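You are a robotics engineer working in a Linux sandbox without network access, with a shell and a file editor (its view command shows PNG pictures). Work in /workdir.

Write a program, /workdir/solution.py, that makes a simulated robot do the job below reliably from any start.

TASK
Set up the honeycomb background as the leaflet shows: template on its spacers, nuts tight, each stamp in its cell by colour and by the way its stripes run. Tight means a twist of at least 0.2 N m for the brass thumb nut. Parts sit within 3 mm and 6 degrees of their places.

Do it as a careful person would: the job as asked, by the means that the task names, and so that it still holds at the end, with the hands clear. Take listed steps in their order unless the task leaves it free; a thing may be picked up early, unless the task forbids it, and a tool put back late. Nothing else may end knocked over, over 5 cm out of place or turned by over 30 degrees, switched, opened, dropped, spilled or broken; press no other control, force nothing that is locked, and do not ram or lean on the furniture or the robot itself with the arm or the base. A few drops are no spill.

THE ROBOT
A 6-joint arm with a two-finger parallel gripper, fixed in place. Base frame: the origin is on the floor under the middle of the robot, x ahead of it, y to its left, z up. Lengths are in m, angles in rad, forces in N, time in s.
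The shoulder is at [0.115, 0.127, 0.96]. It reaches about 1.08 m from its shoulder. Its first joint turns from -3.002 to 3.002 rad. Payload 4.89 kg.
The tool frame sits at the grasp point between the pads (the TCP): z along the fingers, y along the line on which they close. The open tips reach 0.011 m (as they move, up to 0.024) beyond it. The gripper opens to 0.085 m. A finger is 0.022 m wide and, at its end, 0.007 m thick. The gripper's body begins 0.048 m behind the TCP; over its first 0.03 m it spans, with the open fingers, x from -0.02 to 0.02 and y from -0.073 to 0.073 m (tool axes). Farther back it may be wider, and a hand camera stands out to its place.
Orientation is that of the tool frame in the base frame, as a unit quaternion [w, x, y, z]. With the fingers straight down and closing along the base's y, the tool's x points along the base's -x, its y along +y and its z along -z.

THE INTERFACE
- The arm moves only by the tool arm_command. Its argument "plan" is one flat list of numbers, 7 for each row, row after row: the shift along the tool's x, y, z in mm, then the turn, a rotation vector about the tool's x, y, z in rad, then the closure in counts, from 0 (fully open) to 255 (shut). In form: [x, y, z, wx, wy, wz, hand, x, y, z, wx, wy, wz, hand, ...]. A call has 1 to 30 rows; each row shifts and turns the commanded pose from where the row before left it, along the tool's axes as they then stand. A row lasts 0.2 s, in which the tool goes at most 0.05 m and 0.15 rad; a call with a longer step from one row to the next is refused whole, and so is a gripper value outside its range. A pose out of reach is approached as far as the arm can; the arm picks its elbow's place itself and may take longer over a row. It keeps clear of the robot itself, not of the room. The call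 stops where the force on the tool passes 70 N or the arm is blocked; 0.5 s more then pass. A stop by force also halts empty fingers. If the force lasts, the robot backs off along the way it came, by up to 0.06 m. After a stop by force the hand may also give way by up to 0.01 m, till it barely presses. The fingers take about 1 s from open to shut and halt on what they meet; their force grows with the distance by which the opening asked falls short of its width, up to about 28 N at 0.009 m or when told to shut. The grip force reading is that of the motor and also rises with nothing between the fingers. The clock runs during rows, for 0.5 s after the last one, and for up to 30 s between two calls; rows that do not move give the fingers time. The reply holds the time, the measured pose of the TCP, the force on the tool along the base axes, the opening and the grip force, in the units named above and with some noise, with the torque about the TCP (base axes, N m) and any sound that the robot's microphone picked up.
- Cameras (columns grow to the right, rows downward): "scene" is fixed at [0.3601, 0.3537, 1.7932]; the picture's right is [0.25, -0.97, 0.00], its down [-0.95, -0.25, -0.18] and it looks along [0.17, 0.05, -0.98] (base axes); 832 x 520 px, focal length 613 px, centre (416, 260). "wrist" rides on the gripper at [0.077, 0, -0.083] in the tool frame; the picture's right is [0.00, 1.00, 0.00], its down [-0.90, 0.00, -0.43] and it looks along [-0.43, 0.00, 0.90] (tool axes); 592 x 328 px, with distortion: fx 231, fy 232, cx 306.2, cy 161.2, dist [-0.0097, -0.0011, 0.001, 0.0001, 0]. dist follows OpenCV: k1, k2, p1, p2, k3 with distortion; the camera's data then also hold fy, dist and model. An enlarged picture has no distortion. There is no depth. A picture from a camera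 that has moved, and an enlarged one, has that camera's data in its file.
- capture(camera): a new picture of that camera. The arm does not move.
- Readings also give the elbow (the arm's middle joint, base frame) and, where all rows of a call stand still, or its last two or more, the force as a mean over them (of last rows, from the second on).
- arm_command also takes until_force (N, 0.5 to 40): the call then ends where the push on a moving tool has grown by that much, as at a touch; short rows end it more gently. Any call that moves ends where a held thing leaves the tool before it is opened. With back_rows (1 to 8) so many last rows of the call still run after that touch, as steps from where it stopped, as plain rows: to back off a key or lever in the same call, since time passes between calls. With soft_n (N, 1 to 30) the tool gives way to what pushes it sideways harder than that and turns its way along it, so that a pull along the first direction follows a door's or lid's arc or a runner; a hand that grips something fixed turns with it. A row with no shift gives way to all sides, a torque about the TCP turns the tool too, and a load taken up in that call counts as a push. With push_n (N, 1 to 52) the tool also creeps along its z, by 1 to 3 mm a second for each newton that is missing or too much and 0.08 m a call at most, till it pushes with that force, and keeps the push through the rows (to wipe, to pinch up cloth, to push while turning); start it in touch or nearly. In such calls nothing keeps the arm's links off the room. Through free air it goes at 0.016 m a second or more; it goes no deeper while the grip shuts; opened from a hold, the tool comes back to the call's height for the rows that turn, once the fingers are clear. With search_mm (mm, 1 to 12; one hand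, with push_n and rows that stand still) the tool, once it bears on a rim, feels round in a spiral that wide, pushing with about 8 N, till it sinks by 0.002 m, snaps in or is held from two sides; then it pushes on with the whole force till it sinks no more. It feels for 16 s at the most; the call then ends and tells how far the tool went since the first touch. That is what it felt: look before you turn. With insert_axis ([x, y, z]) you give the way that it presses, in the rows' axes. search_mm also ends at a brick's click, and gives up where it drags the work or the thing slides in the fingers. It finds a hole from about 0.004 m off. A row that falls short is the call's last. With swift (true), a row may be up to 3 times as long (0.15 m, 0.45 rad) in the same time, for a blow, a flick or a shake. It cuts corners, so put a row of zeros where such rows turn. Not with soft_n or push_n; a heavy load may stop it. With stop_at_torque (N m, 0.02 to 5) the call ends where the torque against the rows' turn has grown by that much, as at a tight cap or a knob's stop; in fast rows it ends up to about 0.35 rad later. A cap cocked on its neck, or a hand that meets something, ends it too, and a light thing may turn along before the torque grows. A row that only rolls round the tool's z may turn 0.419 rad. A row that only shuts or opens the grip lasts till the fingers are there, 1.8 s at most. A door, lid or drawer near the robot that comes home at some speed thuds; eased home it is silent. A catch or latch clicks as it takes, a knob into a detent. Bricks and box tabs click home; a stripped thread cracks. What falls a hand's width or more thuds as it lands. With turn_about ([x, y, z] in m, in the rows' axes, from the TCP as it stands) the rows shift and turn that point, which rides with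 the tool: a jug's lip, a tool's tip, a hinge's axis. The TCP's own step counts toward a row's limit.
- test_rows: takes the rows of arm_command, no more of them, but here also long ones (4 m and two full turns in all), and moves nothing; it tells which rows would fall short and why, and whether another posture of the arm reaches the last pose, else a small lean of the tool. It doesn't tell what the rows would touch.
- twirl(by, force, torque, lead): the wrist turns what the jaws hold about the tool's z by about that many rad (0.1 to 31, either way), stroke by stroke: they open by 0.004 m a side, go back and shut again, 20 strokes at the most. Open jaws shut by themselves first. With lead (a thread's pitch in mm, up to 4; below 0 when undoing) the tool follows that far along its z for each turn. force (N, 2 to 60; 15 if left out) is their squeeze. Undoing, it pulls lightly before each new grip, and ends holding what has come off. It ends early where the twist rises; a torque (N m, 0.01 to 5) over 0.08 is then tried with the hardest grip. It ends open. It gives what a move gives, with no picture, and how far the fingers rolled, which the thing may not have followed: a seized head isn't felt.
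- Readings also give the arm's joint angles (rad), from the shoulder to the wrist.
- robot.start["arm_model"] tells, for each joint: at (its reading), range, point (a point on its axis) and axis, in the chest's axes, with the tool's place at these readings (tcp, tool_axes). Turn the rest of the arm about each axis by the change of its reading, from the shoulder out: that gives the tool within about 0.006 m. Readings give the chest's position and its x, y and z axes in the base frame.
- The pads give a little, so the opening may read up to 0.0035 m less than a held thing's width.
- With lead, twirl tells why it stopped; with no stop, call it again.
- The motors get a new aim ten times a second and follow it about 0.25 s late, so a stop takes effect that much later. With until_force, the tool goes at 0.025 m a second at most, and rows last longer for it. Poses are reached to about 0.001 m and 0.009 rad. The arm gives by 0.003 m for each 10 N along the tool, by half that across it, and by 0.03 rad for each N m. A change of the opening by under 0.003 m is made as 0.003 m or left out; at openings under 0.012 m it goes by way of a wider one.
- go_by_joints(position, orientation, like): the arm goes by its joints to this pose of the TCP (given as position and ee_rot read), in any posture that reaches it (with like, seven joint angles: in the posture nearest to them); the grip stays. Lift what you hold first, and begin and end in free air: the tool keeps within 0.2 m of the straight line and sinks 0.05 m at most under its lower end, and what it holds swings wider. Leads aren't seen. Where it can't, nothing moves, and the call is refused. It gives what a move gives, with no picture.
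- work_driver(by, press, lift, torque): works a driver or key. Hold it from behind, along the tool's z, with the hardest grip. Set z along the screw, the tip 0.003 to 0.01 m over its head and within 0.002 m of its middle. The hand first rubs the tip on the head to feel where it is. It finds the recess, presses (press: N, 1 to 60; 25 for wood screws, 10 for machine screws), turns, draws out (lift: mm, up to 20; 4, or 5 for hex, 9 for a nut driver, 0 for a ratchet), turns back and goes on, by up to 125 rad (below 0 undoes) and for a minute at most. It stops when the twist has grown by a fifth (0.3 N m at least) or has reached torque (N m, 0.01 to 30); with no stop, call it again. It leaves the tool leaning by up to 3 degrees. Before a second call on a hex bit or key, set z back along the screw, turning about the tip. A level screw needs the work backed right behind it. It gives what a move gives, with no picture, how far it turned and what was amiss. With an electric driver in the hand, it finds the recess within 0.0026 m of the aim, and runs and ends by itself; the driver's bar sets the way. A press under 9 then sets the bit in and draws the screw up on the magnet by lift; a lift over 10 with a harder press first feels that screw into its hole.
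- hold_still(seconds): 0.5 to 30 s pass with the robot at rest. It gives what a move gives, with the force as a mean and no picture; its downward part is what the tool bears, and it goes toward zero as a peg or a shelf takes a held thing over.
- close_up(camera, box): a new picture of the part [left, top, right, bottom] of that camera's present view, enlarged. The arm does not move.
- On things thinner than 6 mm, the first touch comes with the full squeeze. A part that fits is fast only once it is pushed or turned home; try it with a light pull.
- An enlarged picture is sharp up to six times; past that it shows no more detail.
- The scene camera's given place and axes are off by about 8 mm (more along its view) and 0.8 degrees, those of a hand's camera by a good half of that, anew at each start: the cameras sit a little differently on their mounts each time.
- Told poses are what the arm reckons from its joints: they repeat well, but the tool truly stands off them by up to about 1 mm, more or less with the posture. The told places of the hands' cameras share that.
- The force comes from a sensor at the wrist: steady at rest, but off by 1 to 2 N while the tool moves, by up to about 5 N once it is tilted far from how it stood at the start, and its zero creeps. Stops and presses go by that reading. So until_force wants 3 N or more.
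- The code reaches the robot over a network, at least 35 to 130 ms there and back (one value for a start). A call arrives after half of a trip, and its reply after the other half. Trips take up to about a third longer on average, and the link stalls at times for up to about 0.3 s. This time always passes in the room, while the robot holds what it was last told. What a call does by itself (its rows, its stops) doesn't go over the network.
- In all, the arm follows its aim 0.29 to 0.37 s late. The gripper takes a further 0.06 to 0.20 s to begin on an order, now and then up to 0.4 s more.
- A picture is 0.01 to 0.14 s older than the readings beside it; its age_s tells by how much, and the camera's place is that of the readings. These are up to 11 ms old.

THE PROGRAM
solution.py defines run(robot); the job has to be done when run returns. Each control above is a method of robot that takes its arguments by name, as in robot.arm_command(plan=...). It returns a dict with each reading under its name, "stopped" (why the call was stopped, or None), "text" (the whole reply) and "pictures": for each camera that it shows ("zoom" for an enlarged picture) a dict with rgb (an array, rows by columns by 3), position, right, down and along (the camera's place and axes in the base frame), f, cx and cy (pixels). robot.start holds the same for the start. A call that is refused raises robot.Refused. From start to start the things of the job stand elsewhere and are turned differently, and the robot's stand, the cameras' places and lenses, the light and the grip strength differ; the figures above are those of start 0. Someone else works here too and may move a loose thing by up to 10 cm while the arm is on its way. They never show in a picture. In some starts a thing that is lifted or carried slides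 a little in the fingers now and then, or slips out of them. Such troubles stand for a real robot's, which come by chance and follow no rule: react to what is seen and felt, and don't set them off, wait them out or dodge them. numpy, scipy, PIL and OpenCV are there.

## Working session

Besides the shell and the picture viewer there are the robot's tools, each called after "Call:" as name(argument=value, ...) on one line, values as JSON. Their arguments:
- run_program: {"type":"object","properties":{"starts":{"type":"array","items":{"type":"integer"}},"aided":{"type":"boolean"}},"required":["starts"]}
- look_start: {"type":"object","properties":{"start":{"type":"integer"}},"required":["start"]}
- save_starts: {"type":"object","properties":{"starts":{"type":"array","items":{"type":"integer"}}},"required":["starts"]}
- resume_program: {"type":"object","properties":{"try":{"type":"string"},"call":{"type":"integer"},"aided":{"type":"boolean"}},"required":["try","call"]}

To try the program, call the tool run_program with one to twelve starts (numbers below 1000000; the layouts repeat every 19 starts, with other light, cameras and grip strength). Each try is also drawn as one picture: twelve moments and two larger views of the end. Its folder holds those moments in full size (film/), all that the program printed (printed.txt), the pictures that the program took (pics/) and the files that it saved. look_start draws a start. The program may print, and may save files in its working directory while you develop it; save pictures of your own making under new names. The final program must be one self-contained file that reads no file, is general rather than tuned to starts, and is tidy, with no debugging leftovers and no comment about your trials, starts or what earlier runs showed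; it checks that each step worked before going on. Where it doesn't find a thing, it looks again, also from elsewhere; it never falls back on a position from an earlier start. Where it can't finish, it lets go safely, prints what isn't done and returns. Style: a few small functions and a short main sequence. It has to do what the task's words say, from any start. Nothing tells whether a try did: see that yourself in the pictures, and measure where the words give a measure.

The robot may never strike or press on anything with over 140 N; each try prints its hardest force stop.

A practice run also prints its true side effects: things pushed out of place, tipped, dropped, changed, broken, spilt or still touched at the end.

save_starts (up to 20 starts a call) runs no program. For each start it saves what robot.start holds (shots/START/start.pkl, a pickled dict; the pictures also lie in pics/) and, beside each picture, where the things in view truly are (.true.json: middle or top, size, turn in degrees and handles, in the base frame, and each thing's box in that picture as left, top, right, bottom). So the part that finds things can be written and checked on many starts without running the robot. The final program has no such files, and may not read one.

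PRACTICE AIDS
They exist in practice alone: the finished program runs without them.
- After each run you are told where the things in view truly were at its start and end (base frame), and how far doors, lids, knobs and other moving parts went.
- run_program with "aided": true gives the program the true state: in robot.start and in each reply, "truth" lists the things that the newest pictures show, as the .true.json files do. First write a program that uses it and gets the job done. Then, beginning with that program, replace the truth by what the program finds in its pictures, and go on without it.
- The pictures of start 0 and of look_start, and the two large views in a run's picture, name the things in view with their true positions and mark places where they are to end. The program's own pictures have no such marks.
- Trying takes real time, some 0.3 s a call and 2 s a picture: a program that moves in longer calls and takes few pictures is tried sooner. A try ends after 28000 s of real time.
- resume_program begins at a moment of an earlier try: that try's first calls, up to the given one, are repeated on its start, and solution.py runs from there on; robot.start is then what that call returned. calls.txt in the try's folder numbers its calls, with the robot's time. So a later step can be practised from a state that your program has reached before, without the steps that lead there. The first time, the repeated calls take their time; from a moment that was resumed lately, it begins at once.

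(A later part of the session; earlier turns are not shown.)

```bash
cd /workdir; cat src/a.py src/b.py src/c.py
```

```text
"""Sets up the honeycomb background: spacers, template, thumb nuts, then the stamps row by row.

All places are in the work frame: origin in the middle of the paper, x to the right, y to the back.
Parts are found by colour and measured by fitting their edges to pictures of the hand camera.
"""
from dataclasses import dataclass
from itertools import pairwise, product

import cv2
import numpy as np
from numpy.linalg import inv, norm
from scipy.ndimage import maximum_filter, maximum_filter1d
from scipy.spatial.transform import Rotation

BOARD, BOARD_MIDDLE = np.array([.78, .33]), np.array([0, -.045, -.011])
PLATFORM, PAPER_SIZE = np.array([.24, .17]), np.array([.172, .136])
TABLE_HEIGHT, STUD_HEIGHT, STUDS, RULER = -.020, .031, (-.1, .1), -.0776
CELLS = [(.04 * (i - (count - 1) / 2), .03464 * row) for row, count in ((1, 3), (0, 4), (-1, 3))
         for i in range(count)]
DOWN = np.array([[0, -1, 0, 0], [-1, 0, 0, 0], [0, 0, -1, 0], [0, 0, 0, 1.]])
SLIGHT = .36  # the most that the hand may lean against a part which it seats
CHANCE = np.random.default_rng(0)
COLOURS = {  # lowest and highest hue, saturation and value
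    'mat': ((135, .35, .1), (172, 1, 9)),
    'wood': ((22, .2, .2), (50, .56, 9)),
    'white': ((0, 0, .3), (360, .27, 9)),
    'pink': ((295, .25, .15), (352, 1, 9)),
    'gold': ((30, .48, .15), (60, 1, 9)),
    'copper': ((4, .5, .15), (26, 1, 9)),
    'teal': ((130, .2, .15), (210, 1, 9)),
}


class Missed(Exception):
    """An attempt went wrong, and the step has to begin again."""


class Unfinished(Exception):
    """A step cannot be done."""


# ---------------------------------------------------------------- geometry

def frame(place=(0, 0, 0), turn=(0, 0, 0)):
    pose = np.eye(4)
    pose[:3, :3], pose[:3, 3] = Rotation.from_rotvec(turn).as_matrix(), place
    return pose


def spun(angle):
    return frame(turn=(0, 0, angle))


def pitched(angle):
    return frame(turn=(0, angle, 0))


def raised(pose, height):
    return frame((0, 0, height)) @ pose


def at_height(pose, height):
    return raised(pose, height - pose[2, 3])


def turn_of(pose):
    return Rotation.from_matrix(pose[:3, :3]).as_rotvec()


def tilt_of(pose):
    return np.arccos(np.clip(pose[2, 2], -1, 1))


def between(start, end, share):
    turned = start @ frame(turn=turn_of(inv(start) @ end) * share)
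    return frame((end - start)[:3, 3] * share) @ turned


def apply(pose, points):
    return np.asarray(points) @ pose[:3, :3].T + pose[:3, 3]


def unit(vectors):
    return vectors / (norm(vectors, axis=-1, keepdims=True) + 1e-12)


def ring(sides, radius, middle=(0, 0)):
    angles = (np.arange(sides) + .5) * 2 * np.pi / sides
    return np.c_[np.cos(angles), np.sin(angles)] * radius + middle


def hexagon(across, middle=(0, 0)):
    return ring(6, across / 3 ** .5, middle)


def rectangle(size):
    return np.array([(1, 1), (-1, 1), (-1, -1), (1, -1)]) * size / 2


def flat(points, height):
    return np.concatenate([points, np.full_like(points[..., :1], height)], axis=-1)


def grid(middle, half, step):
    """Points of a level raster around a place, as rows by columns by 3."""
    x, y = (np.arange(-h, h, step) for h in np.broadcast_to(half, 2))
    return flat(np.dstack(np.meshgrid(x, y)), 0) + middle


def solid(corners, bottom, top):
    """The planes of a convex prism; a point inside is below all of them."""
    normals = unit(np.cross(flat(np.roll(corners, -1, 0) - corners, 0), (0, 0, 1)))
    sides = np.c_[normals, -(normals[:, :2] * corners).sum(1)]
    return np.vstack([sides, (0, 0, 1, -top), (0, 0, -1, bottom)])


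def hidden(points, eye, solids):
    """Which points have one of the solids between them and the eye."""
    rays, covered = unit(eye - points), np.zeros(points.shape[:-1], bool)
    for planes in solids:
        slope = rays @ planes[:, :3].T + 1e-12
        crossing = -(points @ planes[:, :3].T + planes[:, 3] + .0002) / slope
        enters = np.where(slope < 0, crossing, 0).max(-1)
        covered |= enters < np.where(slope > 0, crossing, 1).min(-1)
    return covered


FIELD = grid((0, -.05, 0), (.52, .25), .002)  # the raster of a relief: the heights of what is on the table


def clearances(relief, points):
    """How high the points are above a relief."""
    cells = np.round((points - FIELD[0, 0])[..., :2] / .002).astype(int).clip(0, np.array(relief.T.shape) - 1)
    return points[..., 2] - relief[cells[..., 1], cells[..., 0]]


def edges(corners, bottom, top, sharp=False, hollow=False, spacing=.004):
    """Points on a prism's edges, each with its direction and the normals of the faces beside it.

    An edge counts where it is in outline; a sharp top rim counts from everywhere.
    """
    runs, up, found = flat(np.roll(corners, -1, 0) - corners, 0), np.array([0, 0, 1.]), []
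    normals = unit(np.cross(runs, up)) * (-1 if hollow else 1)
    for corner, run, normal, before in zip(corners, runs, normals, np.roll(normals, 1, 0)):
        count = int(np.ceil(norm(run) / spacing))
        for share in (np.arange(count) + .5) / count:
            found.append((flat(corner, top) + share * run, unit(run), up, -up if sharp else normal))
            if top > bottom:
                found.append((flat(corner, bottom) + share * run, unit(run), -up, normal))
        for height in np.arange(bottom + .001, top, .002):
            found.append((flat(corner, height), up, normal, before))
    return np.array(found)


def rim(corners, height):
    return edges(corners, height, height, sharp=True)


def template_edges():
    """The template's outline, the walls of its cells and the rims of its holes."""
    outer = np.vstack([edges(hexagon(.0522, cell), 0, .008, spacing=.006) for cell in CELLS])
    outer = outer[(norm(outer[:, :1, :2] - CELLS, axis=2).min(1) > .026) & (abs(outer[:, 0, 1]) > .015)]
    ears = np.vstack([edges(ring(24, .015, (x, 0)), 0, .008) for x in STUDS])
    found = np.vstack([outer, ears[abs(ears[:, 0, 0]) > .1]]
                      + [edges(hexagon(.0346, cell), 0, .0065, hollow=True, spacing=.01) for cell in CELLS]
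                      + [rim(ring(12, .0041, (x, 0)), .008) for x in STUDS])
    return found[found[:, 1, 2] == 0]


@dataclass(eq=False)
class Shape:
    """A part's model, with its foot at the origin."""
    name: str
    bodies: list  # prisms: corners, bottom, top, and whether the top rim is sharp
    rims: list  # further edges, as of holes and labels
    size: float = 0  # its largest extent
    area: float = 0  # of its coloured patch from above, in square millimetres
    heart: float = 0  # the height at which that patch seems to lie
    width: float = 0  # between the pads
    grasp: float = 0  # the height at which the pads hold it
    depth: float = 0  # how far their tips reach past that
    entry: float = STUD_HEIGHT  # the height of its foot where it meets its stud or cell
    folds: int = 36  # in how many ways it may be turned in its seat
    cover: list = None  # outlines and heights of prisms that cover it in its seat

    def __post_init__(self):
        self.cover = self.cover or [(ends + .0015 * unit(ends), top + .003) for ends, _, top, *_ in self.bodies]
        self.solids = [solid(*body[:3]) for body in self.bodies]
        self.edges = np.vstack([edges(*body) for body in self.bodies] + self.rims)


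PAPER = Shape('paper', [], [rim(rectangle(PAPER_SIZE), 0)])
SPACER = Shape('spacer', [(ring(32, .0101), 0, .0102, True)],
               [rim(ring(32, .0101), 0), rim(ring(24, .0044), 0), rim(ring(24, .0044), .0102)],
               size=.022, area=280, heart=.006, width=.02, grasp=.005, depth=.0035)
NUT = Shape('thumb nut', [(ring(32, .0138), .006, .0151, True), (ring(32, .0086), 0, .008)],
            [rim(ring(32, .0138), .006), rim(ring(24, .0042), 0), rim(ring(24, .0042), .016)],
            size=.03, area=480, heart=.0105, width=.027, grasp=.011, depth=.006)
STAMP = Shape('stamp', [(hexagon(.0342), .0035, .024), (ring(32, .0075), .024, .049)],
              [rim(hexagon(.0316), .0244)],
              size=.05, area=950, heart=.028, width=.015, grasp=.04, depth=.01, entry=.018, folds=6)
TEMPLATE = Shape('template', [], [template_edges()],
                 size=.23, area=11000, heart=.009, width=.006, grasp=.004, depth=.007, folds=2,
                 cover=[(hexagon(.0522, cell), .008) for cell in CELLS] + [(ring(12, .015, (x, 0)), .008) for x in STUDS])
TEMPLATE_SLAB = solid(rectangle(np.array([.23, .13])), 0, .008)
RULER_SLAB = solid(rectangle(np.array([.225, .015])) + (0, RULER), -.001, .001)


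# ---------------------------------------------------------------- pictures

def camera_pose(picture):
    axes = np.column_stack([picture['right'], picture['down'], picture['along']])
    return frame(picture['position'], Rotation.from_matrix(axes).as_rotvec())


def sample(image, pixels):
    table = pixels.reshape(len(pixels), -1, 2).astype(np.float32)
    values = cv2.remap(image, table, None, cv2.INTER_LINEAR, borderValue=(np.nan,) * 3)
    return values.reshape(*pixels.shape[:-1], 3)


def coloured(rgb, name):
    hsv = cv2.cvtColor(np.nan_to_num(rgb).reshape(-1, 1, 3), cv2.COLOR_RGB2HSV).reshape(rgb.shape)
    low, high = COLOURS[name]
    return ((hsv >= low) & (hsv <= high)).all(-1)


def cleaned(mask, gap, thinnest):
    """A mask with its narrow gaps closed and its thin parts taken away."""
    closed = cv2.morphologyEx(np.uint8(mask), cv2.MORPH_CLOSE, np.ones((gap, gap)))
    return cv2.morphologyEx(closed, cv2.MORPH_OPEN, np.ones((thinnest, thinnest)))


def blobs(mask, gap, thinnest):
    """The patches of a mask as arrays of (column, row), the largest first."""
    count, labels = cv2.connectedComponents(cleaned(mask, gap, thinnest))
    patches = [np.argwhere(labels == label)[:, ::-1] for label in range(1, count)]
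    return sorted(patches, key=len, reverse=True)


class View:
    """A picture, its camera's pose, and the solids that block its sight."""

    def __init__(self, picture, pose, blocks=()):
        self.pose, self.blocks = pose, list(blocks)
        self.focal, self.centre = picture['f'], np.array([picture['cx'], picture['cy']]) - .5
        self.rgb = cv2.GaussianBlur(np.float32(picture['rgb'] / 255), (0, 0), .7)

    def colours(self, points):
        seen = apply(inv(self.pose), points)
        return sample(self.rgb, seen[..., :2] / seen[..., 2:] * self.focal + self.centre)

    def rays(self, pixels):
        return flat((pixels - self.centre) / self.focal, 1) @ self.pose[:3, :3].T

    def unblocked(self, points, mask):
        """The mask less the points whose rays meet a block on their way down to the template's top."""
        eye, rays = self.pose[:3, 3], points[mask] - self.pose[:3, 3]
        mask[mask] = ~hidden(eye + rays * np.maximum(1, (.017 - eye[2]) / rays[:, 2:]), eye, self.blocks)
        return mask


def match(view, shape, pose, reach):
    """Seeks a picture edge within reach of each visible model point.

    Returns the points, the directions sought in, the offsets found and how clear each edge is.
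    """
    eye = apply(inv(pose), view.pose[:3, 3])
    sides = np.einsum('nk,njk->nj', eye - shape.edges[:, 0], shape.edges[:, 2:])
    points, runs = shape.edges[sides.prod(1) < 0, :2].transpose(1, 0, 2)
    shown = ~hidden(points, eye, shape.solids + [planes @ pose for planes in view.blocks])
    points, runs = points[shown], runs[shown]
    if not len(points):
        return points, points, np.zeros(0), np.zeros(0)
    across = unit(np.cross(runs, eye - points))
    pixel = norm(eye) / view.focal
    step = max(reach / 8, pixel)
    offsets = np.arange(-10, 11) * step
    lines = points[:, None] + across[:, None] * offsets[:, None]
    strips = np.stack([lines + runs[:, None] * pixel * k for k in (-2, 0, 2)], axis=2)
    tones = np.sqrt(view.colours(apply(pose, strips))).mean(2)
    contrast = np.nan_to_num(norm(tones[:, 2:] - tones[:, :-2], axis=2))
    before, peak, after = contrast[:, :-2], contrast[:, 1:-1], contrast[:, 2:]
    places = offsets[2:-2] + step * (before - after) / 2 / np.minimum(before - 2 * peak + after, -1e-6)
    clear = ((peak >= before) & (peak > after)) * peak ** 2 / (peak ** 2 + .025 ** 2)
    best = np.arange(len(points)), np.argmax(clear * peak ** .5 * np.exp(-(places / reach) ** 2), 1)
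    return points, across, places[best], clear[best]


def agreement(view, shape, pose):
    """The share of a shape's edges in sight that the view bears out."""
    _, _, offsets, clear = match(view, shape, pose, .0006)
    return clear @ np.exp(-(offsets / .0004) ** 2) / max(len(clear), 1)


def levers(points, directions):
    """How far a small shift and turn moves each point along its direction."""
    return np.c_[directions, np.cross(points, directions)]


def solve(slopes, offsets, weights, scale, damping):
    """Damped least squares that gives little weight to offsets beyond the scale."""
    change = np.zeros(slopes.shape[1])
    for loose in (3, 1.5, 1):
        trust = weights / (1 + ((offsets - slopes @ change) / scale / loose) ** 2)
        change = np.linalg.solve(slopes.T * trust @ slopes + np.diag(damping), slopes.T * trust @ offsets)
    return change


def fit(views, shape, pose, reaches=(.004, .003, .002, .0015, .001, .0006, .0006)):
    """Moves a shape onto its edges in the views.

    Returns the pose and the share of edges that agree, counted in the direction where it is least.
    """
    for reach in reaches:
        points, across, offsets, clear = map(np.concatenate, zip(*(match(v, shape, pose, reach) for v in views)))
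        change = solve(levers(points, across), offsets, clear, reach / 3, [.01] * 3 + [reach ** 2 * 20] * 3)
        pose = pose @ frame(change[:3], change[3:])
    agreeing = clear * np.exp(-((offsets - levers(points, across) @ change) / max(.0004, shape.size / 350)) ** 2)
    facing = (across @ pose[:2, :3].T @ ring(12, 1).T) ** 4
    return pose, (agreeing @ facing / np.maximum(facing.sum(0), 36 if len(views) > 1 else 6)).min()


def calibrate(views):
    """From views of the paper: the hand camera's error, the paper's pose and the share that agrees."""
    told, error, paper = [view.pose for view in views], np.eye(4), np.eye(4)
    for reach in (.012, .012, .008, .004, .002, .001, .001):
        terms = []
        for view, pose in zip(views, told):
            view.pose = pose @ error
            points, across, offsets, clear = match(view, PAPER, paper, reach)
            seen = inv(view.pose) @ paper
            slopes = np.c_[-levers(apply(seen, points), across @ seen[:3, :3].T), levers(points, across)]
            terms.append((slopes[:, [0, 1, 2, 3, 4, 5, 6, 7, 8, 11]], offsets, clear))
        slopes, offsets, clear = map(np.concatenate, zip(*terms))
        change = solve(slopes, offsets, clear, reach / 3, [1e-4] * 10)
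        error, paper = error @ frame(change[:3], change[3:6]), paper @ frame(change[6:9], (0, 0, change[9]))
    return error, paper, np.mean(clear * (abs(offsets) < .0006))


def paper_by_board(view):
    """The paper's rough pose in the base frame from the outline of the green board, or None."""
    patches = blobs(coloured(view.rgb, 'mat'), 1, 3)
    if not patches or len(patches[0]) < 2000:
        return None
    rays = view.rays(np.vstack([patch for patch in patches if len(patch) > len(patches[0]) / 10]))
    middle, size, angle = cv2.minAreaRect(np.float32(rays[:, :2] / -rays[:, 2:]))
    scales = BOARD / sorted(size, reverse=True)
    if abs(scales[0] / scales[1] - 1) > .15:
        return None
    heading = np.radians(angle + 90 * (size[1] > size[0]))
    board = frame(view.pose[:3, 3] + scales.min() * np.r_[middle, -1], (0, 0, heading))
    if board[:2, 1] @ board[:2, 3] < 0:
        board = board @ spun(np.pi)
    return board @ frame(-BOARD_MIDDLE)


# ---------------------------------------------------------------- the arm

def tip_reach(opening):
    """How far the fingertips stand beyond the grasp point."""
    return (.05715 ** 2 - (opening / 2 - .0055) ** 2) ** .5 - .03315


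def finger_solids(opening):
    tip, half = tip_reach(opening), opening / 2
    planes = np.array([(1, 0, .12, -.012 - .12 * tip), (-1, 0, .12, -.012 - .12 * tip), (0, 0, 1, -tip - .001),
                       (0, 0, -1, -.1), (0, -1, 0, half - .001), (0, 1, .7, -half - .014 - .7 * tip)])
    return [planes, planes * (1, -1, 1, 1)]


class Arm:
    """The robot, moved and read in the work frame."""

    def __init__(self, robot):
        self.robot, self.reply, self.closure = robot, robot.start, 0
        self.origin, self.camera_error = np.eye(4), np.eye(4)
        self.held = np.eye(4)  # the pose of the gripped part in the tool
        self.relief = TABLE_HEIGHT + 4 * np.maximum(FIELD[..., 1] - .14, 0)  # the leaflet is behind the board
        self.blocks, self.surveys = [], {}
        self.near = self.source = np.array([0, -.2, 0])  # where a part was last, and where it was taken from
        self.mount = inv(self.pose) @ camera_pose(robot.start['pictures']['wrist'])

    @property
    def pose(self):
        turn = Rotation.from_quat(np.roll(self.reply['ee_rot'], -1)).as_rotvec()
        return inv(self.origin) @ frame(self.reply['position'], turn)

    @property
    def opening(self):
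        return self.reply['grip_width']

    def reaches(self, pose):
        """Whether the elbow and the last joint allow this pose of the tool."""
        tool = self.origin @ pose
        wrist = tool[:3, 3] - .242 * tool[:3, 2] - (.06, 0, .96)
        heading = np.arctan2(wrist[1], wrist[0]) - np.arcsin(min(1, .134 / norm(wrist[:2])))
        outward = unit(np.cross(tool[:3, 2], (-np.sin(heading), np.cos(heading), 0)))
        return .3 < norm(wrist - .1 * outward) < .812 and tool[:3, 0] @ outward < .6

    def note(self, corners, top):
        """Notes a thing that stays where it is, to be kept clear of and to be passed over in pictures."""
        planes = solid(corners, TABLE_HEIGHT, top - .0015)
        inside = (FIELD @ planes[:-2, :3].T + planes[:-2, 3] < .001).all(-1)
        self.relief[inside] = np.maximum(self.relief[inside], top)
        self.blocks.append(planes)

    def ground(self, points):
        return points - clearances(self.relief, points)[..., None] * (0, 0, 1)

    def send(self, rows, **options):
        plan = [float(value) for row in rows for value in (*row, self.closure)]
        self.reply = self.robot.arm_command(plan=plan, **options)
        return not self.reply['stopped']

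    def move(self, *goals, step=.04, **options):
        """Goes straight through the goals; False if something ended the move early."""
        rows, start = [], self.pose
        for goal in goals:
            shift, turn = (inv(start) @ goal)[:3, 3], turn_of(inv(start) @ goal)
            count = int(max(norm(shift) / step, norm(turn) / .14)) + 1
            rows += [(*shift @ frame(turn=turn * i / count)[:3, :3] * 1000 / count, *turn / count)
                     for i in range(count)]
            start = goal
        rows.append([0] * 6)
        return all(self.send(rows[i:i + 30], **options) for i in range(0, len(rows), 30))

    def travel(self, goal, height=.11):
        """Goes to the goal without sinking below the height on the way."""
        ends = [at_height(pose, height) for pose in (self.pose, goal) if pose[2, 3] < height]
        return self.move(*(end for end in ends for _ in range(2)), goal)

    def open_to(self, opening):
        self.closure = int(np.clip((.0852 - opening) / .0003335, 0, 255))
        self.send([[0] * 6])

    def point_at(self, target, distance, spin=0, pitch=0, roll=0):
        """Points the tool at the target from a distance, leaning outward as far as the reach needs."""
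        for lean in np.arange(0, .8, .1):
            pose = (frame(target, (lean, 0, 0)) @ spun(spin) @ DOWN @ frame(turn=(roll, pitch, 0))
                    @ frame((0, 0, -distance)))
            if self.reaches(pose):
                break
        self.travel(pose)

    def look(self, target=None, field=0):
        """A picture of the hand camera, enlarged to a field so high around the target."""
        box = np.array([0, 0, 592, 328])
        if field:
            seen = apply(inv(self.pose @ self.mount @ self.camera_error), target)
            half = box[2:] / 2 * np.clip(231 * field / seen[2] / 328, 1 / 6, 1)
            middle = np.clip(231 * seen[:2] / seen[2] + (306, 161), half, box[2:] - half)
            box = np.r_[middle - half, middle + half]
        picture = self.robot.close_up(camera='wrist', box=[int(v) for v in box])['pictures']['zoom']
        fingers = [planes @ inv(self.pose) for planes in finger_solids(self.opening)]
        return View(picture, inv(self.origin) @ camera_pose(picture) @ self.camera_error, fingers + self.blocks)
```

```bash
cd /workdir; cat src/d.py src/e.py
```

```text
# ---------------------------------------------------------------- the workplace and the leaflet

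def locate_board(arm):
    """Sets the work frame roughly by the scene camera, swinging the arm out of its view if need be."""
    picture, home = arm.robot.start['pictures']['scene'], arm.pose
    for swing in (.6, -.6, 0):
        paper = paper_by_board(View(picture, camera_pose(picture)))
        if paper is not None:
            arm.origin = paper
            return
        arm.move(raised(home, .08), raised(spun(swing) @ home, .08))
        picture = arm.robot.capture(camera='scene')['pictures']['scene']
    raise Unfinished('the green board is not to be seen')


def locate_paper(arm):
    """Puts the work frame on the paper and measures how the hand camera sits on its mount."""
    for distance in (.26, .3, .22):
        arm.point_at((0, -.09, 0), distance)
        view = arm.look()
        view.pose = arm.origin @ view.pose
        paper = paper_by_board(view)
        if paper is not None:
            arm.origin = paper
        views = []
        for x, *angles in ((0, 0, .15, 0), (-.13, 0, 0, 0), (0, -1.3, 0, 0), (0, 0, 0, .4), (0, 0, -.35, 0),
                           (0, 0, 0, -.4), (0, 1.3, 0, 0), (.13, 0, 0, 0)):
            arm.point_at((x, -.02, 0), .13, *angles)
            views.append(arm.look((0, 0, 0), .22))
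        error, paper, share = calibrate(views)
        if share > .7:
            arm.origin, arm.camera_error = arm.origin @ paper, arm.camera_error @ error
            return
    raise Unfinished('the paper on the platform is not to be made out')


def read_label(colours_at):
    """A stamp's colour, the share of its label that has it, and the heading of its stripes."""
    points = grid(0, .014, .001).reshape(-1, 3)
    points = points[abs(norm(points, axis=1) - .011) < .003]
    colours = colours_at(points)
    share, colour = max((coloured(colours, name).mean(), name) for name in ('gold', 'copper', 'teal'))
    changes = {heading: np.nansum(abs(colours_at(points + apply(spun(heading), (.003, 0, 0))) - colours))
               for heading in (0, np.pi / 3, -np.pi / 3)}
    return colour, share, min(changes, key=changes.get)


def drawings(view):
    """The pink patches of a picture, the largest first."""
    patches = blobs(coloured(view.rgb, 'pink'), 9, 1)
    return [patch for patch in patches if len(patch) > 60 and np.ptp(patch, axis=0).min() > 12]


def spread(points):
    """The middle of the points' hull, and the root of its second moments."""
    m = cv2.moments(cv2.convexHull(np.float32(points)))
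    moments = np.array([[m['mu20'], m['mu11']], [m['mu11'], m['mu02']]]) / m['m00']
    return np.array([m['m10'], m['m01']]) / m['m00'], np.linalg.cholesky(moments)


def read_drawing(view, patch):
    """Lays the template over a drawing. Returns how well it fits there and the labels in its cells."""
    outline = np.vstack([hexagon(.051, cell) for cell in CELLS] + [rectangle(np.array([.182, .024]))])
    walls = np.vstack([rim(hexagon(.046, cell), 0)[:, 0] for cell in CELLS])
    walls = walls[norm(walls[:, None, :2] - CELLS, axis=2).min(1) > .0229]
    ruler = np.linspace((-.08, RULER, 0), (.08, RULER, 0), 20)
    (middle, drawn), true = spread(patch), spread(outline * 1000)[1] / 1000

    def colours_at(points, turn):
        mapping = drawn @ spun(turn)[:2, :2] @ np.diag([1, -1]) @ inv(true)
        return sample(view.rgb, points[:, :2] @ mapping.T + middle)

    score, turn = max((coloured(colours_at(walls, turn), 'pink').mean()
                       * coloured(colours_at(ruler, turn), 'teal').mean(), turn)
                      for turn in np.radians(np.arange(360)))
    return score, [read_label(lambda points: colours_at(points + (*cell, 0), turn)) for cell in CELLS]


def read_leaflet(arm):
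    """The colour and the heading of the stripes for each cell, from the leaflet's view from above."""
    for x, distance in ((.08, .2), (.16, .17), (0, .22), (-.1, .2)):
        arm.point_at((x, .2, .03), distance, pitch=-.45)
        overview = arm.look()
        for patch in drawings(overview)[:5]:
            view = arm.look(overview.pose[:3, 3] + overview.rays(patch.mean(0)), .4)
            for score, labels in (read_drawing(view, found) for found in drawings(view)):
                if score > .45 and min(share for _, share, _ in labels) > .4:
                    return [(colour, heading) for colour, _, heading in labels]
    raise Unfinished('the leaflet is not to be read')


# ---------------------------------------------------------------- finding parts

def patches_of(view, points, colour):
    """The patches of a raster that have the colour and stand out from the ground around them."""
    rgb = np.nan_to_num(view.colours(points)) + .004
    ground = cv2.medianBlur(np.uint8(rgb.clip(0, 1) * 255), 61) / 255 + .004
    mask = view.unblocked(points, coloured(rgb, colour))
    if colour == 'white':
        mask &= rgb[..., 2] > 1.2 * ground[..., 2]
    if colour in ('gold', 'copper'):
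        mask &= rgb[..., 2] / rgb[..., 0] < .72 * ground[..., 2] / ground[..., 0]
    if colour == 'teal':  # bluer than the mat, and not the platform's ruler
        mat, eye = view.rgb[coloured(view.rgb, 'mat')], view.pose[:3, 3]
        mask &= rgb[..., 2] / rgb[..., 1] > 1.13 * np.median([.8, *mat[:, 2] / mat[:, 1]])
        mask = cleaned(mask & ~hidden(2 * points - eye, eye, [RULER_SLAB]), 3, 7)
    return [points[patch[:, 1], patch[:, 0]] for patch in blobs(mask, 3, 3)]


def changes(view, earlier, points):
    """The patches of a raster that look other than in an earlier view from the same place."""
    ratio = np.nan_to_num(np.log((view.colours(points) + .05) / (earlier.colours(points) + .05)))
    mask = view.unblocked(points, abs(ratio - np.median(ratio, axis=(0, 1))).max(2) > .1)
    return [points[patch[:, 1], patch[:, 0]] for patch in blobs(cleaned(mask, 1, 3), 9, 3)]


def triangulate(views, points):
    """Where the rays from two views through their points come nearest to each other."""
    eyes = np.array([view.pose[:3, 3] for view in views])
    rays = points - eyes
    lengths = np.linalg.lstsq(rays.T * (1, -1), eyes[1] - eyes[0])[0]
    return (eyes + rays * lengths[:, None]).mean(0)


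def tumble(shape, start):
    """A random pose of a part around the patch that was taken for its heart, half the time on its side."""
    turn = spun(CHANCE.uniform(0, 2 * np.pi)) @ pitched(np.pi / 2)
    if CHANCE.random() < .5:
        turn = frame(turn=Rotation.random(random_state=CHANCE).as_rotvec())
    height = CHANCE.uniform(0, .045) if shape is STAMP else shape.heart  # its knob or its rubber may be the patch
    return frame(apply(start, (0, 0, shape.heart))) @ turn @ frame((0, 0, -height))


def best_pose(views, shape, start, ground, tumbled):
    """Fits a shape from many guesses near a start, and in any tilt if it may have tumbled.

    Returns the best pose that is not sunk into the ground, and its share.
    """
    heart, found = frame((0, 0, shape.heart)), []
    leaders, sway = [start], np.array([0, 0, .015] if tumbled else [.003] * 3) / shape.size
    for batch in range(19 if tumbled else 3):
        for i in range(30):
            guess = leaders[i % len(leaders)] @ heart @ frame(turn=CHANCE.normal(0, sway)) @ inv(heart)
            if tumbled and batch % 3:
                guess = tumble(shape, start)
            shift = frame(CHANCE.normal(0, .004 * CHANCE.random(), 3))
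            pose, share = fit(views, shape, shift @ guess, (.006, .004, .003, .002, .001, .0006, .0006))
            sunk = np.mean(clearances(ground, apply(pose, shape.edges[:, 0])) < -.003)
            found.append((pose, share * (sunk < .15)))
        found.sort(key=lambda fitted: -fitted[1])
        if found[2][1] > max(.56, found[0][1] - .03):
            break
        leaders, sway = [pose for pose, _ in found[:3]], np.full(3, .008 / shape.size)
    return found[0]


def stereo(arm, shape, spot):
    """Close views of a spot from its left and from its right."""
    views = []
    for roll in (.3, -.3):
        arm.point_at(spot, .11, roll=roll)
        views.append(arm.look(spot, .08 + shape.size / 2))
    return views


def label_of(views, stamp):
    """The label of a stamp with this pose, as read_label gives it."""
    def colours_at(points):
        points = apply(stamp, points + (0, 0, .0244))
        return np.vstack([view.colours(points) for view in views])
    return read_label(colours_at)


def guess_pose(views, shape, colour, spot):
    """A part standing where the views show its colour nearest to a spot, or else on the spot itself."""
    heading = 0
    for _ in range(2):
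        points = grid(spot, .04 + shape.size / 2, .001)
        patches = [min((patch for patch in patches_of(view, points, colour) if .2 < len(patch) / shape.area < 3),
                       key=lambda patch: norm(patch.mean(0) - spot), default=[]) for view in views]
        if all(len(patch) and norm(patch.mean(0) - spot) < .01 + shape.size / 2 for patch in patches):
            spot = triangulate(views, np.array([patch.mean(0) for patch in patches]))
            along = np.linalg.eigh(np.cov(patches[0].T))[1][:, -1]
            heading = np.arctan2(along[1], along[0])
    return frame(spot - (0, 0, shape.heart), (0, 0, heading))


def inspect(arm, views, shape, colour, spot):
    """The pose of the part that two close views show near a spot, or None if there is none."""
    start = guess_pose(views, shape, colour, spot)
    pose, share = best_pose(views, shape, start, arm.relief.clip(max=0), tumbled=True)
    heading = label_of(views, pose)[2] if colour == 'teal' else 0
    body = apply(pose, .8 * shape.edges[:, 0] + (0, 0, .2 * shape.heart))
    filled = min(coloured(view.colours(body), colour).mean() for view in views)
    return pose @ spun(heading) if share > .45 and filled > .35 else None


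def on_platform(place, margin):
    return (abs(place[:2]) < PLATFORM / 2 + margin).all()


def doubt_of(arm, shape, patch, area):
    """How unlike the part a patch is, by its size and its place.

    A stray part on the platform is in the way and comes first, but white patches there are mostly its own.
    """
    middle = patch.mean(0)
    distance = norm((middle - arm.near)[:2])
    doubt = abs(np.log(len(patch) / area)) + 1.5 * distance + 30 * max(abs(middle[0]) - .46, 0)
    if shape is SPACER:
        return doubt + 10 * distance * on_platform(middle, .02)
    return doubt - 1.5 * on_platform(middle, 0)


def survey(arm, shape, colour, x, spin):
    """Looks down from a station. Returns the view and the spots where the part may be, the likeliest first."""
    arm.open_to(.085)
    arm.point_at((x, -.125, 0), .23, spin, pitch=.1)
    view, heart = arm.look(), (0, 0, shape.heart)
    points = arm.ground(grid((x, -.05, 0), (.26, .19), .001)).clip(max=(1, 1, 0)) + heart
    spots = [(doubt_of(arm, shape, patch, shape.area), *patch.mean(0)) for patch in patches_of(view, points, colour)]
    if shape is SPACER:  # on the platform its colour does not give it away, but the change and its shadow do
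        patches = changes(view, arm.surveys.setdefault((x, spin), view), grid(heart, PLATFORM / 2 + .01, .001))
        spots += [(doubt_of(arm, shape, patch, 2.5 * shape.area) / 2, *patch.mean(0)) for patch in patches]
    return view, sorted(spots)


def find(arm, shape, colour):
    """Looks over the table from one station after another. Returns a part's pose and the views of it."""
    stations = sorted((0, -.14, .14, -.28, .28, -.38, .38), key=lambda x: abs(x - arm.near[0]))
    rounds = [((0, 0), x) for x in stations[:3] if on_platform(arm.near, .04) and shape is not SPACER]
    for (spin, limit), x in rounds + list(product(((0, 1), (0, 2), (.5, 2), (-.5, 3)), stations)):
        view, spots = survey(arm, shape, colour, x, spin)
        for doubt, *spot in spots[:3]:
            if doubt < limit:
                views = stereo(arm, shape, spot)
                pose = inspect(arm, views, shape, colour, np.array(spot))
                if pose is not None:
                    return pose, views + [view]
    raise Unfinished(f'no {colour} {shape.name} is to be found')


def relief_around(arm, views, shape, pose):
    """The relief with the height of a stamp wherever no view shows bare ground, but for the part itself."""
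    points, on_mat = arm.ground(FIELD), arm.relief > TABLE_HEIGHT
    colours = [view.colours(points) for view in views]
    bare = np.any([np.where(on_mat, coloured(rgb, 'mat'), coloured(rgb, 'wood')) for rgb in colours], axis=0)
    taken = ~bare & (arm.relief < 0) & (FIELD[..., 1] > -.235)
    own = [planes @ inv(pose) - (0, 0, 0, .003) for planes in shape.solids or [TEMPLATE_SLAB]]
    taken[taken] = ~np.all([hidden(points[taken], view.pose[:3, 3], own) for view in views[:2]], axis=0)
    taken[taken] = ~hidden(points[taken], views[2].pose[:3, 3], arm.blocks)
    return arm.relief + .05 * cleaned(taken, 1, 3)
```

```bash
cd /workdir; cat src/f.py src/g.py
```

```text
# ---------------------------------------------------------------- handling parts

def hand_points(shape):
    """Points on the hand: its fingers, open and shut on the shape, its body and its camera."""
    half, tip, points = shape.width / 2, tip_reach(shape.width), []
    for back, out, side in product((0, .015, .03, .05), (.1, .55, 1), (1, -1)):
        points += [(x, side * (half + out * (.013 + .38 * back)), tip - back)
                   for x in np.linspace(-.011, .011, 3 if back else 7)]
    points += product((-.022, .022), np.linspace(-.06, .06, 7), [-.048])
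    points += product((.06, .1), (-.04, -.015, .015, .04), (-.06, -.1))
    return np.vstack([points] + [flat(ring(12, .042), z) for z in (-.08, -.11, -.14)])


def all_points(shape, held):
    return np.vstack([hand_points(shape), apply(held, shape.edges[:, 0])])


def lean_of(pose):
    """How far a tool leans about its closing line; its camera hangs low at angles below zero."""
    return np.arctan2(pose[2, 0], -pose[2, 2])


def strain(arm, tool, points, relief):
    """How awkward a pose of the hand is: leaning, turned, or close to other things."""
    lean = lean_of(tool)
    if not (-.63 < lean < 1.07 and abs(tool[2, 1]) < .6 and arm.reaches(tool) and arm.reaches(at_height(tool, .1))):
        return np.inf
    crowded = np.mean(clearances(relief, apply(tool, points)) < 0)
    turn = abs(np.arctan2(-tool[1, 1], -tool[0, 1]))
    return max(lean, -1.6 * lean) ** 2 + 3 * tool[2, 1] ** 2 + .1 * turn + 4 * crowded ** .7


def grasp_sites(shape, pose):
    """Where a part can be gripped, each place with the part's pose; a spacer has no wrong side up."""
    if shape is TEMPLATE:
        return [(pose, frame((x, 0, shape.grasp), (0, 0, spin))) for x in (0, .04, -.04) for spin in (0, np.pi)]
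    ways = [pose, pose @ frame((0, 0, .0102), (np.pi, 0, 0))] if shape is SPACER else [pose]
    return [(way, spun(np.arctan2(-way[2, 0], way[2, 1]) + spin) @ frame((0, aside, shape.grasp)))
            for way in ways for spin in np.radians(range(0, 360, 15)) for aside in (0, .004, -.004)]


def plan_grasp(arm, shape, pose, relief, whim):
    """The best pose of the tool on a part, and the part's pose in the tool; a whim varies the choice."""
    points, plans = hand_points(shape), []
    for (way, site), lean in product(grasp_sites(shape, pose), np.radians(range(-180, 180, 5))):
        tool = way @ site @ DOWN @ pitched(lean) @ frame((0, 0, shape.depth - tip_reach(shape.width)))
        lift = max(0, .0015 - clearances(arm.relief, apply(tool, points)).min())
        if lift * -tool[2, 2] < shape.depth and lift < .01:
            tool = raised(tool, lift)
            detour = 1.5 * abs(lean) if abs(lean) < SLIGHT else 1.5 + 4 * max(0, lean - 1.05, -.61 - lean) ** 2
            cost = strain(arm, tool, points, relief) + detour + 100 * lift + 5 * norm(site[:2, 3]) ** .5
            plans.append((cost + whim * CHANCE.random(), tool, inv(tool) @ way))
    cost, tool, held = min(plans, key=lambda plan: plan[0], default=(np.inf, None, None))
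    if cost == np.inf:
        raise Missed
    return tool, held


def holds(arm, shape):
    return arm.closure == 255 and abs(arm.opening - shape.width) < .0035


def pick(arm, shape, tool, held):
    """Grips a part, after a last look that it still lies where it was seen."""
    pose = tool @ held
    arm.travel(tool @ frame((0, 0, -.05)))
    view = arm.look(pose[:3, 3], .04 + shape.size * .7)
    again = fit([view], shape, pose)[0]
    if agreement(view, shape, again) < .47 or norm((inv(pose) @ again)[:3, 3]) > .004:
        raise Missed
    arm.open_to(shape.width + .012)
    arm.move(tool, step=.005, until_force=6)
    if norm((inv(tool) @ arm.pose)[:3, 3]) > .003:
        raise Missed
    arm.open_to(0)
    arm.held = held
    if not holds(arm, shape):
        raise Missed


def carry(arm, shape, relief, *goals):
    """Brings the held part through the goals, low over the table and rising over what stands on the way."""
    way, points, tops = [arm.pose], all_points(shape, arm.held), maximum_filter(relief, 9)
    for start, end in pairwise(way + [goal @ inv(arm.held) for goal in goals]):
        count = int(max(norm((end - start)[:3, 3]) / .02, norm(turn_of(inv(start) @ end)) / .12)) + 1
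        way += [between(start, end, (i + 1) / count) for i in range(count)]
    margin = .015 if shape is STAMP else .01
    heights = maximum_filter1d([pose[2, 3] + margin - clearances(tops, apply(pose, points)).min() for pose in way], 5)
    lifted = [at_height(pose, height) for pose, height in zip(way, heights)]
    for poses in (lifted[:1], lifted[1:], way[-1:]):
        arm.move(*poses, step=.025)
        if not holds(arm, shape):
            arm.near = arm.pose[:3, 3]
            raise Missed


def let_go(arm):
    """Opens the fingers a little and draws them back."""
    if arm.closure == 255:
        arm.open_to(arm.opening + .01)
    arm.move(arm.pose @ frame((0, 0, -.03)), step=.01)


def set_down(arm, shape, relief):
    """Stands the held part on a bare piece of the mat, as upright as the hand can turn it."""
    room = cv2.distanceTransform(np.uint8(relief == BOARD_MIDDLE[2]), cv2.DIST_L2, 3) * .002
    worth = np.minimum(room, .035 + shape.size / 2) - .05 * norm(FIELD - arm.pose[:3, 3], axis=2)
    spot, points = FIELD.reshape(-1, 3)[worth.argmax()], all_points(shape, arm.held)
    tools = [frame(spot - apply(turn, arm.held[:3, 3])) @ turn
             for turn in (spun(spin) @ DOWN @ pitched(lean)
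                          for spin in np.arange(-2, 2.1, .25) for lean in np.radians(range(-35, 61, 5)))]
    tools = [raised(tool, .003 - clearances(arm.relief, apply(tool, points)).min()) for tool in tools]
    tool = min(tools, key=lambda tool: strain(arm, tool, hand_points(shape), relief)
               + 4 * tilt_of(tool @ arm.held) + 50 * (tool @ arm.held)[2, 3])
    carry(arm, shape, relief, raised(tool, .012) @ arm.held)
    arm.move(raised(tool, -.004), step=.004, until_force=4)
    arm.near = spot
    let_go(arm)


def measure_grip(arm, shape):
    """Measures with the hand camera how the part sits in the fingers; it may have slid or swung there."""
    pose, pads, found = arm.pose @ arm.held, arm.pose @ frame((0, 0, tip_reach(shape.width) - shape.depth)), []
    view = arm.look(apply(pose, (0, 0, shape.heart)), .03 + shape.size * .7)
    for swing in (0, .35, -.35, .7, -.7):
        start = pads @ pitched(swing) @ inv(pads) @ pose
        fitted, share = best_pose([view], shape, start, arm.relief.clip(max=0), tumbled=False)
        slide = norm((fitted @ inv(start) @ pads - pads)[:3, 3])
        found.append((share - 30 * slide * (share < .65), fitted))
        if share >= .65:
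            break
    share, pose = max(found, key=lambda entry: entry[0])
    if share < .3:
        raise Missed
    arm.held = inv(arm.pose) @ pose


def upright_in_hand(arm):
    return tilt_of(DOWN @ arm.held) < SLIGHT


def lower(arm, shape, seat):
    """Lowers the part from just above its seat, feeling for the way in. True once it is well in."""
    def height():
        return (arm.pose @ arm.held)[2, 3]

    arm.move(seat @ inv(arm.held), step=.004, until_force=5)
    downward = (-arm.pose[2, :3]).tolist()
    if (shape is NUT or height() > shape.entry - .003) and holds(arm, shape):
        arm.send([[0] * 6] * 2, push_n=6, search_mm=3, insert_axis=downward)
    for _ in range(3):
        if shape is not NUT and seat[2, 3] + .002 < height() < shape.entry - .002 and holds(arm, shape):
            wiggle = [frame(shift) @ arm.pose for shift in flat(ring(10, .0012), 0)]
            arm.move(*wiggle, arm.pose, push_n=5, insert_axis=downward)
    return height() < shape.entry - .003


def insert(arm, shape, relief, seat, folds):
    """Takes the held part to its seat and lets go of it there; small parts come from the front."""
    seat = min((seat @ spun(2 * np.pi * i / folds) for i in range(folds)),
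               key=lambda pose: strain(arm, pose @ inv(arm.held), hand_points(shape), arm.relief))
    above = at_height(seat, shape.entry + .014)
    detour = [frame((x - seat[0, 3], -.125 - seat[1, 3], 0)) @ above
              for x in (np.clip(arm.pose[0, 3], -.15, .15), seat[0, 3]) if shape is not TEMPLATE]
    carry(arm, shape, relief, *detour, above)
    arm.near = seat[:3, 3]
    for _ in range(3):
        measure_grip(arm, shape)
        if not upright_in_hand(arm):
            break
        arm.move(at_height(seat, shape.entry + .006) @ inv(arm.held), step=.005, until_force=6)
        if lower(arm, shape, seat) or not holds(arm, shape):
            return let_go(arm)
        arm.move(raised(arm.pose, .012), step=.005)
    raise Missed


def seated(arm, shape, colour, seat):
    """The part's pose if close views show it in its seat, else None."""
    views = stereo(arm, shape, apply(seat, (0, 0, shape.heart)))
    pose, share = fit(views, shape, seat)
    off = inv(seat) @ pose
    if shape is STAMP:
        shown, coverage, heading = label_of(views, pose)
        if shown != colour or coverage < .45 or colour == 'teal' and heading:
            return None
    return pose if share > .33 and norm(off[:3, 3]) < .0025 and tilt_of(off) < .07 else None


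def tighten(arm, seat):
    """Turns the nut down its stud until the twist is twice found well over what is asked.

    Pads that slip on the nut are asked for less and less twist, but never for under 0.25 N m.
    """
    tool = frame(seat[:3, 3] + (0, 0, .004 + NUT.grasp - NUT.depth + tip_reach(NUT.width))) @ DOWN
    arm.travel(raised(tool, .04))
    arm.open_to(NUT.width + .012)
    stops = 0
    for torque in [.35] * 4 + [.3] * 2 + [.25] * 6:
        arm.move(tool, step=.005, until_force=6)
        arm.reply = arm.robot.twirl(by=20, torque=torque, lead=1.25)
        stops += 'torque' in str(arm.reply['stopped'])
        if stops == 2 or arm.opening < .02:
            return let_go(arm)
    raise Unfinished('a thumb nut does not get tight')


def bring(arm, shape, colour, seat, whim):
    """One go at finding a part and taking it to its seat. One that lies too askew for that is only stood up."""
    pose, views = find(arm, shape, colour)
    arm.near = arm.source = pose[:3, 3]
    if shape is NUT and norm((pose - seat)[:2, 3]) < .003:
        return
    relief = relief_around(arm, views, shape, pose)
    tool, held = plan_grasp(arm, shape, pose, relief, whim)
    try:
        pick(arm, shape, tool, held)
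        if upright_in_hand(arm):
            insert(arm, shape, relief, seat, 2 if colour == 'teal' else shape.folds)
    finally:
        if holds(arm, shape):
            set_down(arm, shape, relief)


def install(arm, shape, colour, seat):
    """Seats a part, beginning again after any mishap, and notes that it is there."""
    for count in range(16):
        try:
            bring(arm, shape, colour, seat, .05 * count)
        except Missed:
            let_go(arm)
        if norm((arm.near - seat[:3, 3])[:2]) > .01:
            continue
        if shape is NUT and seated(arm, NUT, colour, raised(seat, .008)) is not None:
            tighten(arm, seat)
        pose = seated(arm, shape, colour, seat)
        if pose is not None:
            for corners, top in shape.cover:
                arm.note(apply(pose, flat(corners, 0))[:, :2], seat[2, 3] + top)
            arm.near = arm.source
            return
    raise Unfinished(f'the {colour} {shape.name} does not go into its place')


# ---------------------------------------------------------------- the job

def survey_workplace(arm):
    locate_board(arm)
    locate_paper(arm)
    arm.note(rectangle(BOARD) + BOARD_MIDDLE[:2], BOARD_MIDDLE[2])
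    arm.note(rectangle(PLATFORM), 0)
    for x in STUDS:
        arm.note(ring(12, .0045, (x, 0)), STUD_HEIGHT + .001)


def set_stamps(arm, labels):
    template = seated(arm, TEMPLATE, 'pink', frame((0, 0, .01)))
    if template is None:
        raise Unfinished('the template is not in its place')
    middle = frame(template[:3, 3] * (1, 1, 0), turn_of(template) * (0, 0, 1))
    for cell, (colour, heading) in zip(CELLS, labels):
        install(arm, STAMP, colour, middle @ frame((*cell, 0)) @ spun(heading))


def run(robot):
    arm, to_do = Arm(robot), ['spacers', 'template', 'nuts', 'stamps']
    try:
        survey_workplace(arm)
        labels = read_leaflet(arm)
        for x in STUDS:
            install(arm, SPACER, 'white', frame((x, 0, 0)))
        to_do.remove('spacers')
        install(arm, TEMPLATE, 'pink', frame((0, 0, .01)))
        to_do.remove('template')
        for x in STUDS:
            install(arm, NUT, 'gold', frame((x, 0, .018)))
        to_do.remove('nuts')
        set_stamps(arm, labels)
    except (Unfinished, robot.Refused) as reason:
        print(f'Not done: {", ".join(to_do)} ({reason}).')
        let_go(arm)
    arm.move(at_height(arm.pose, .2))
```

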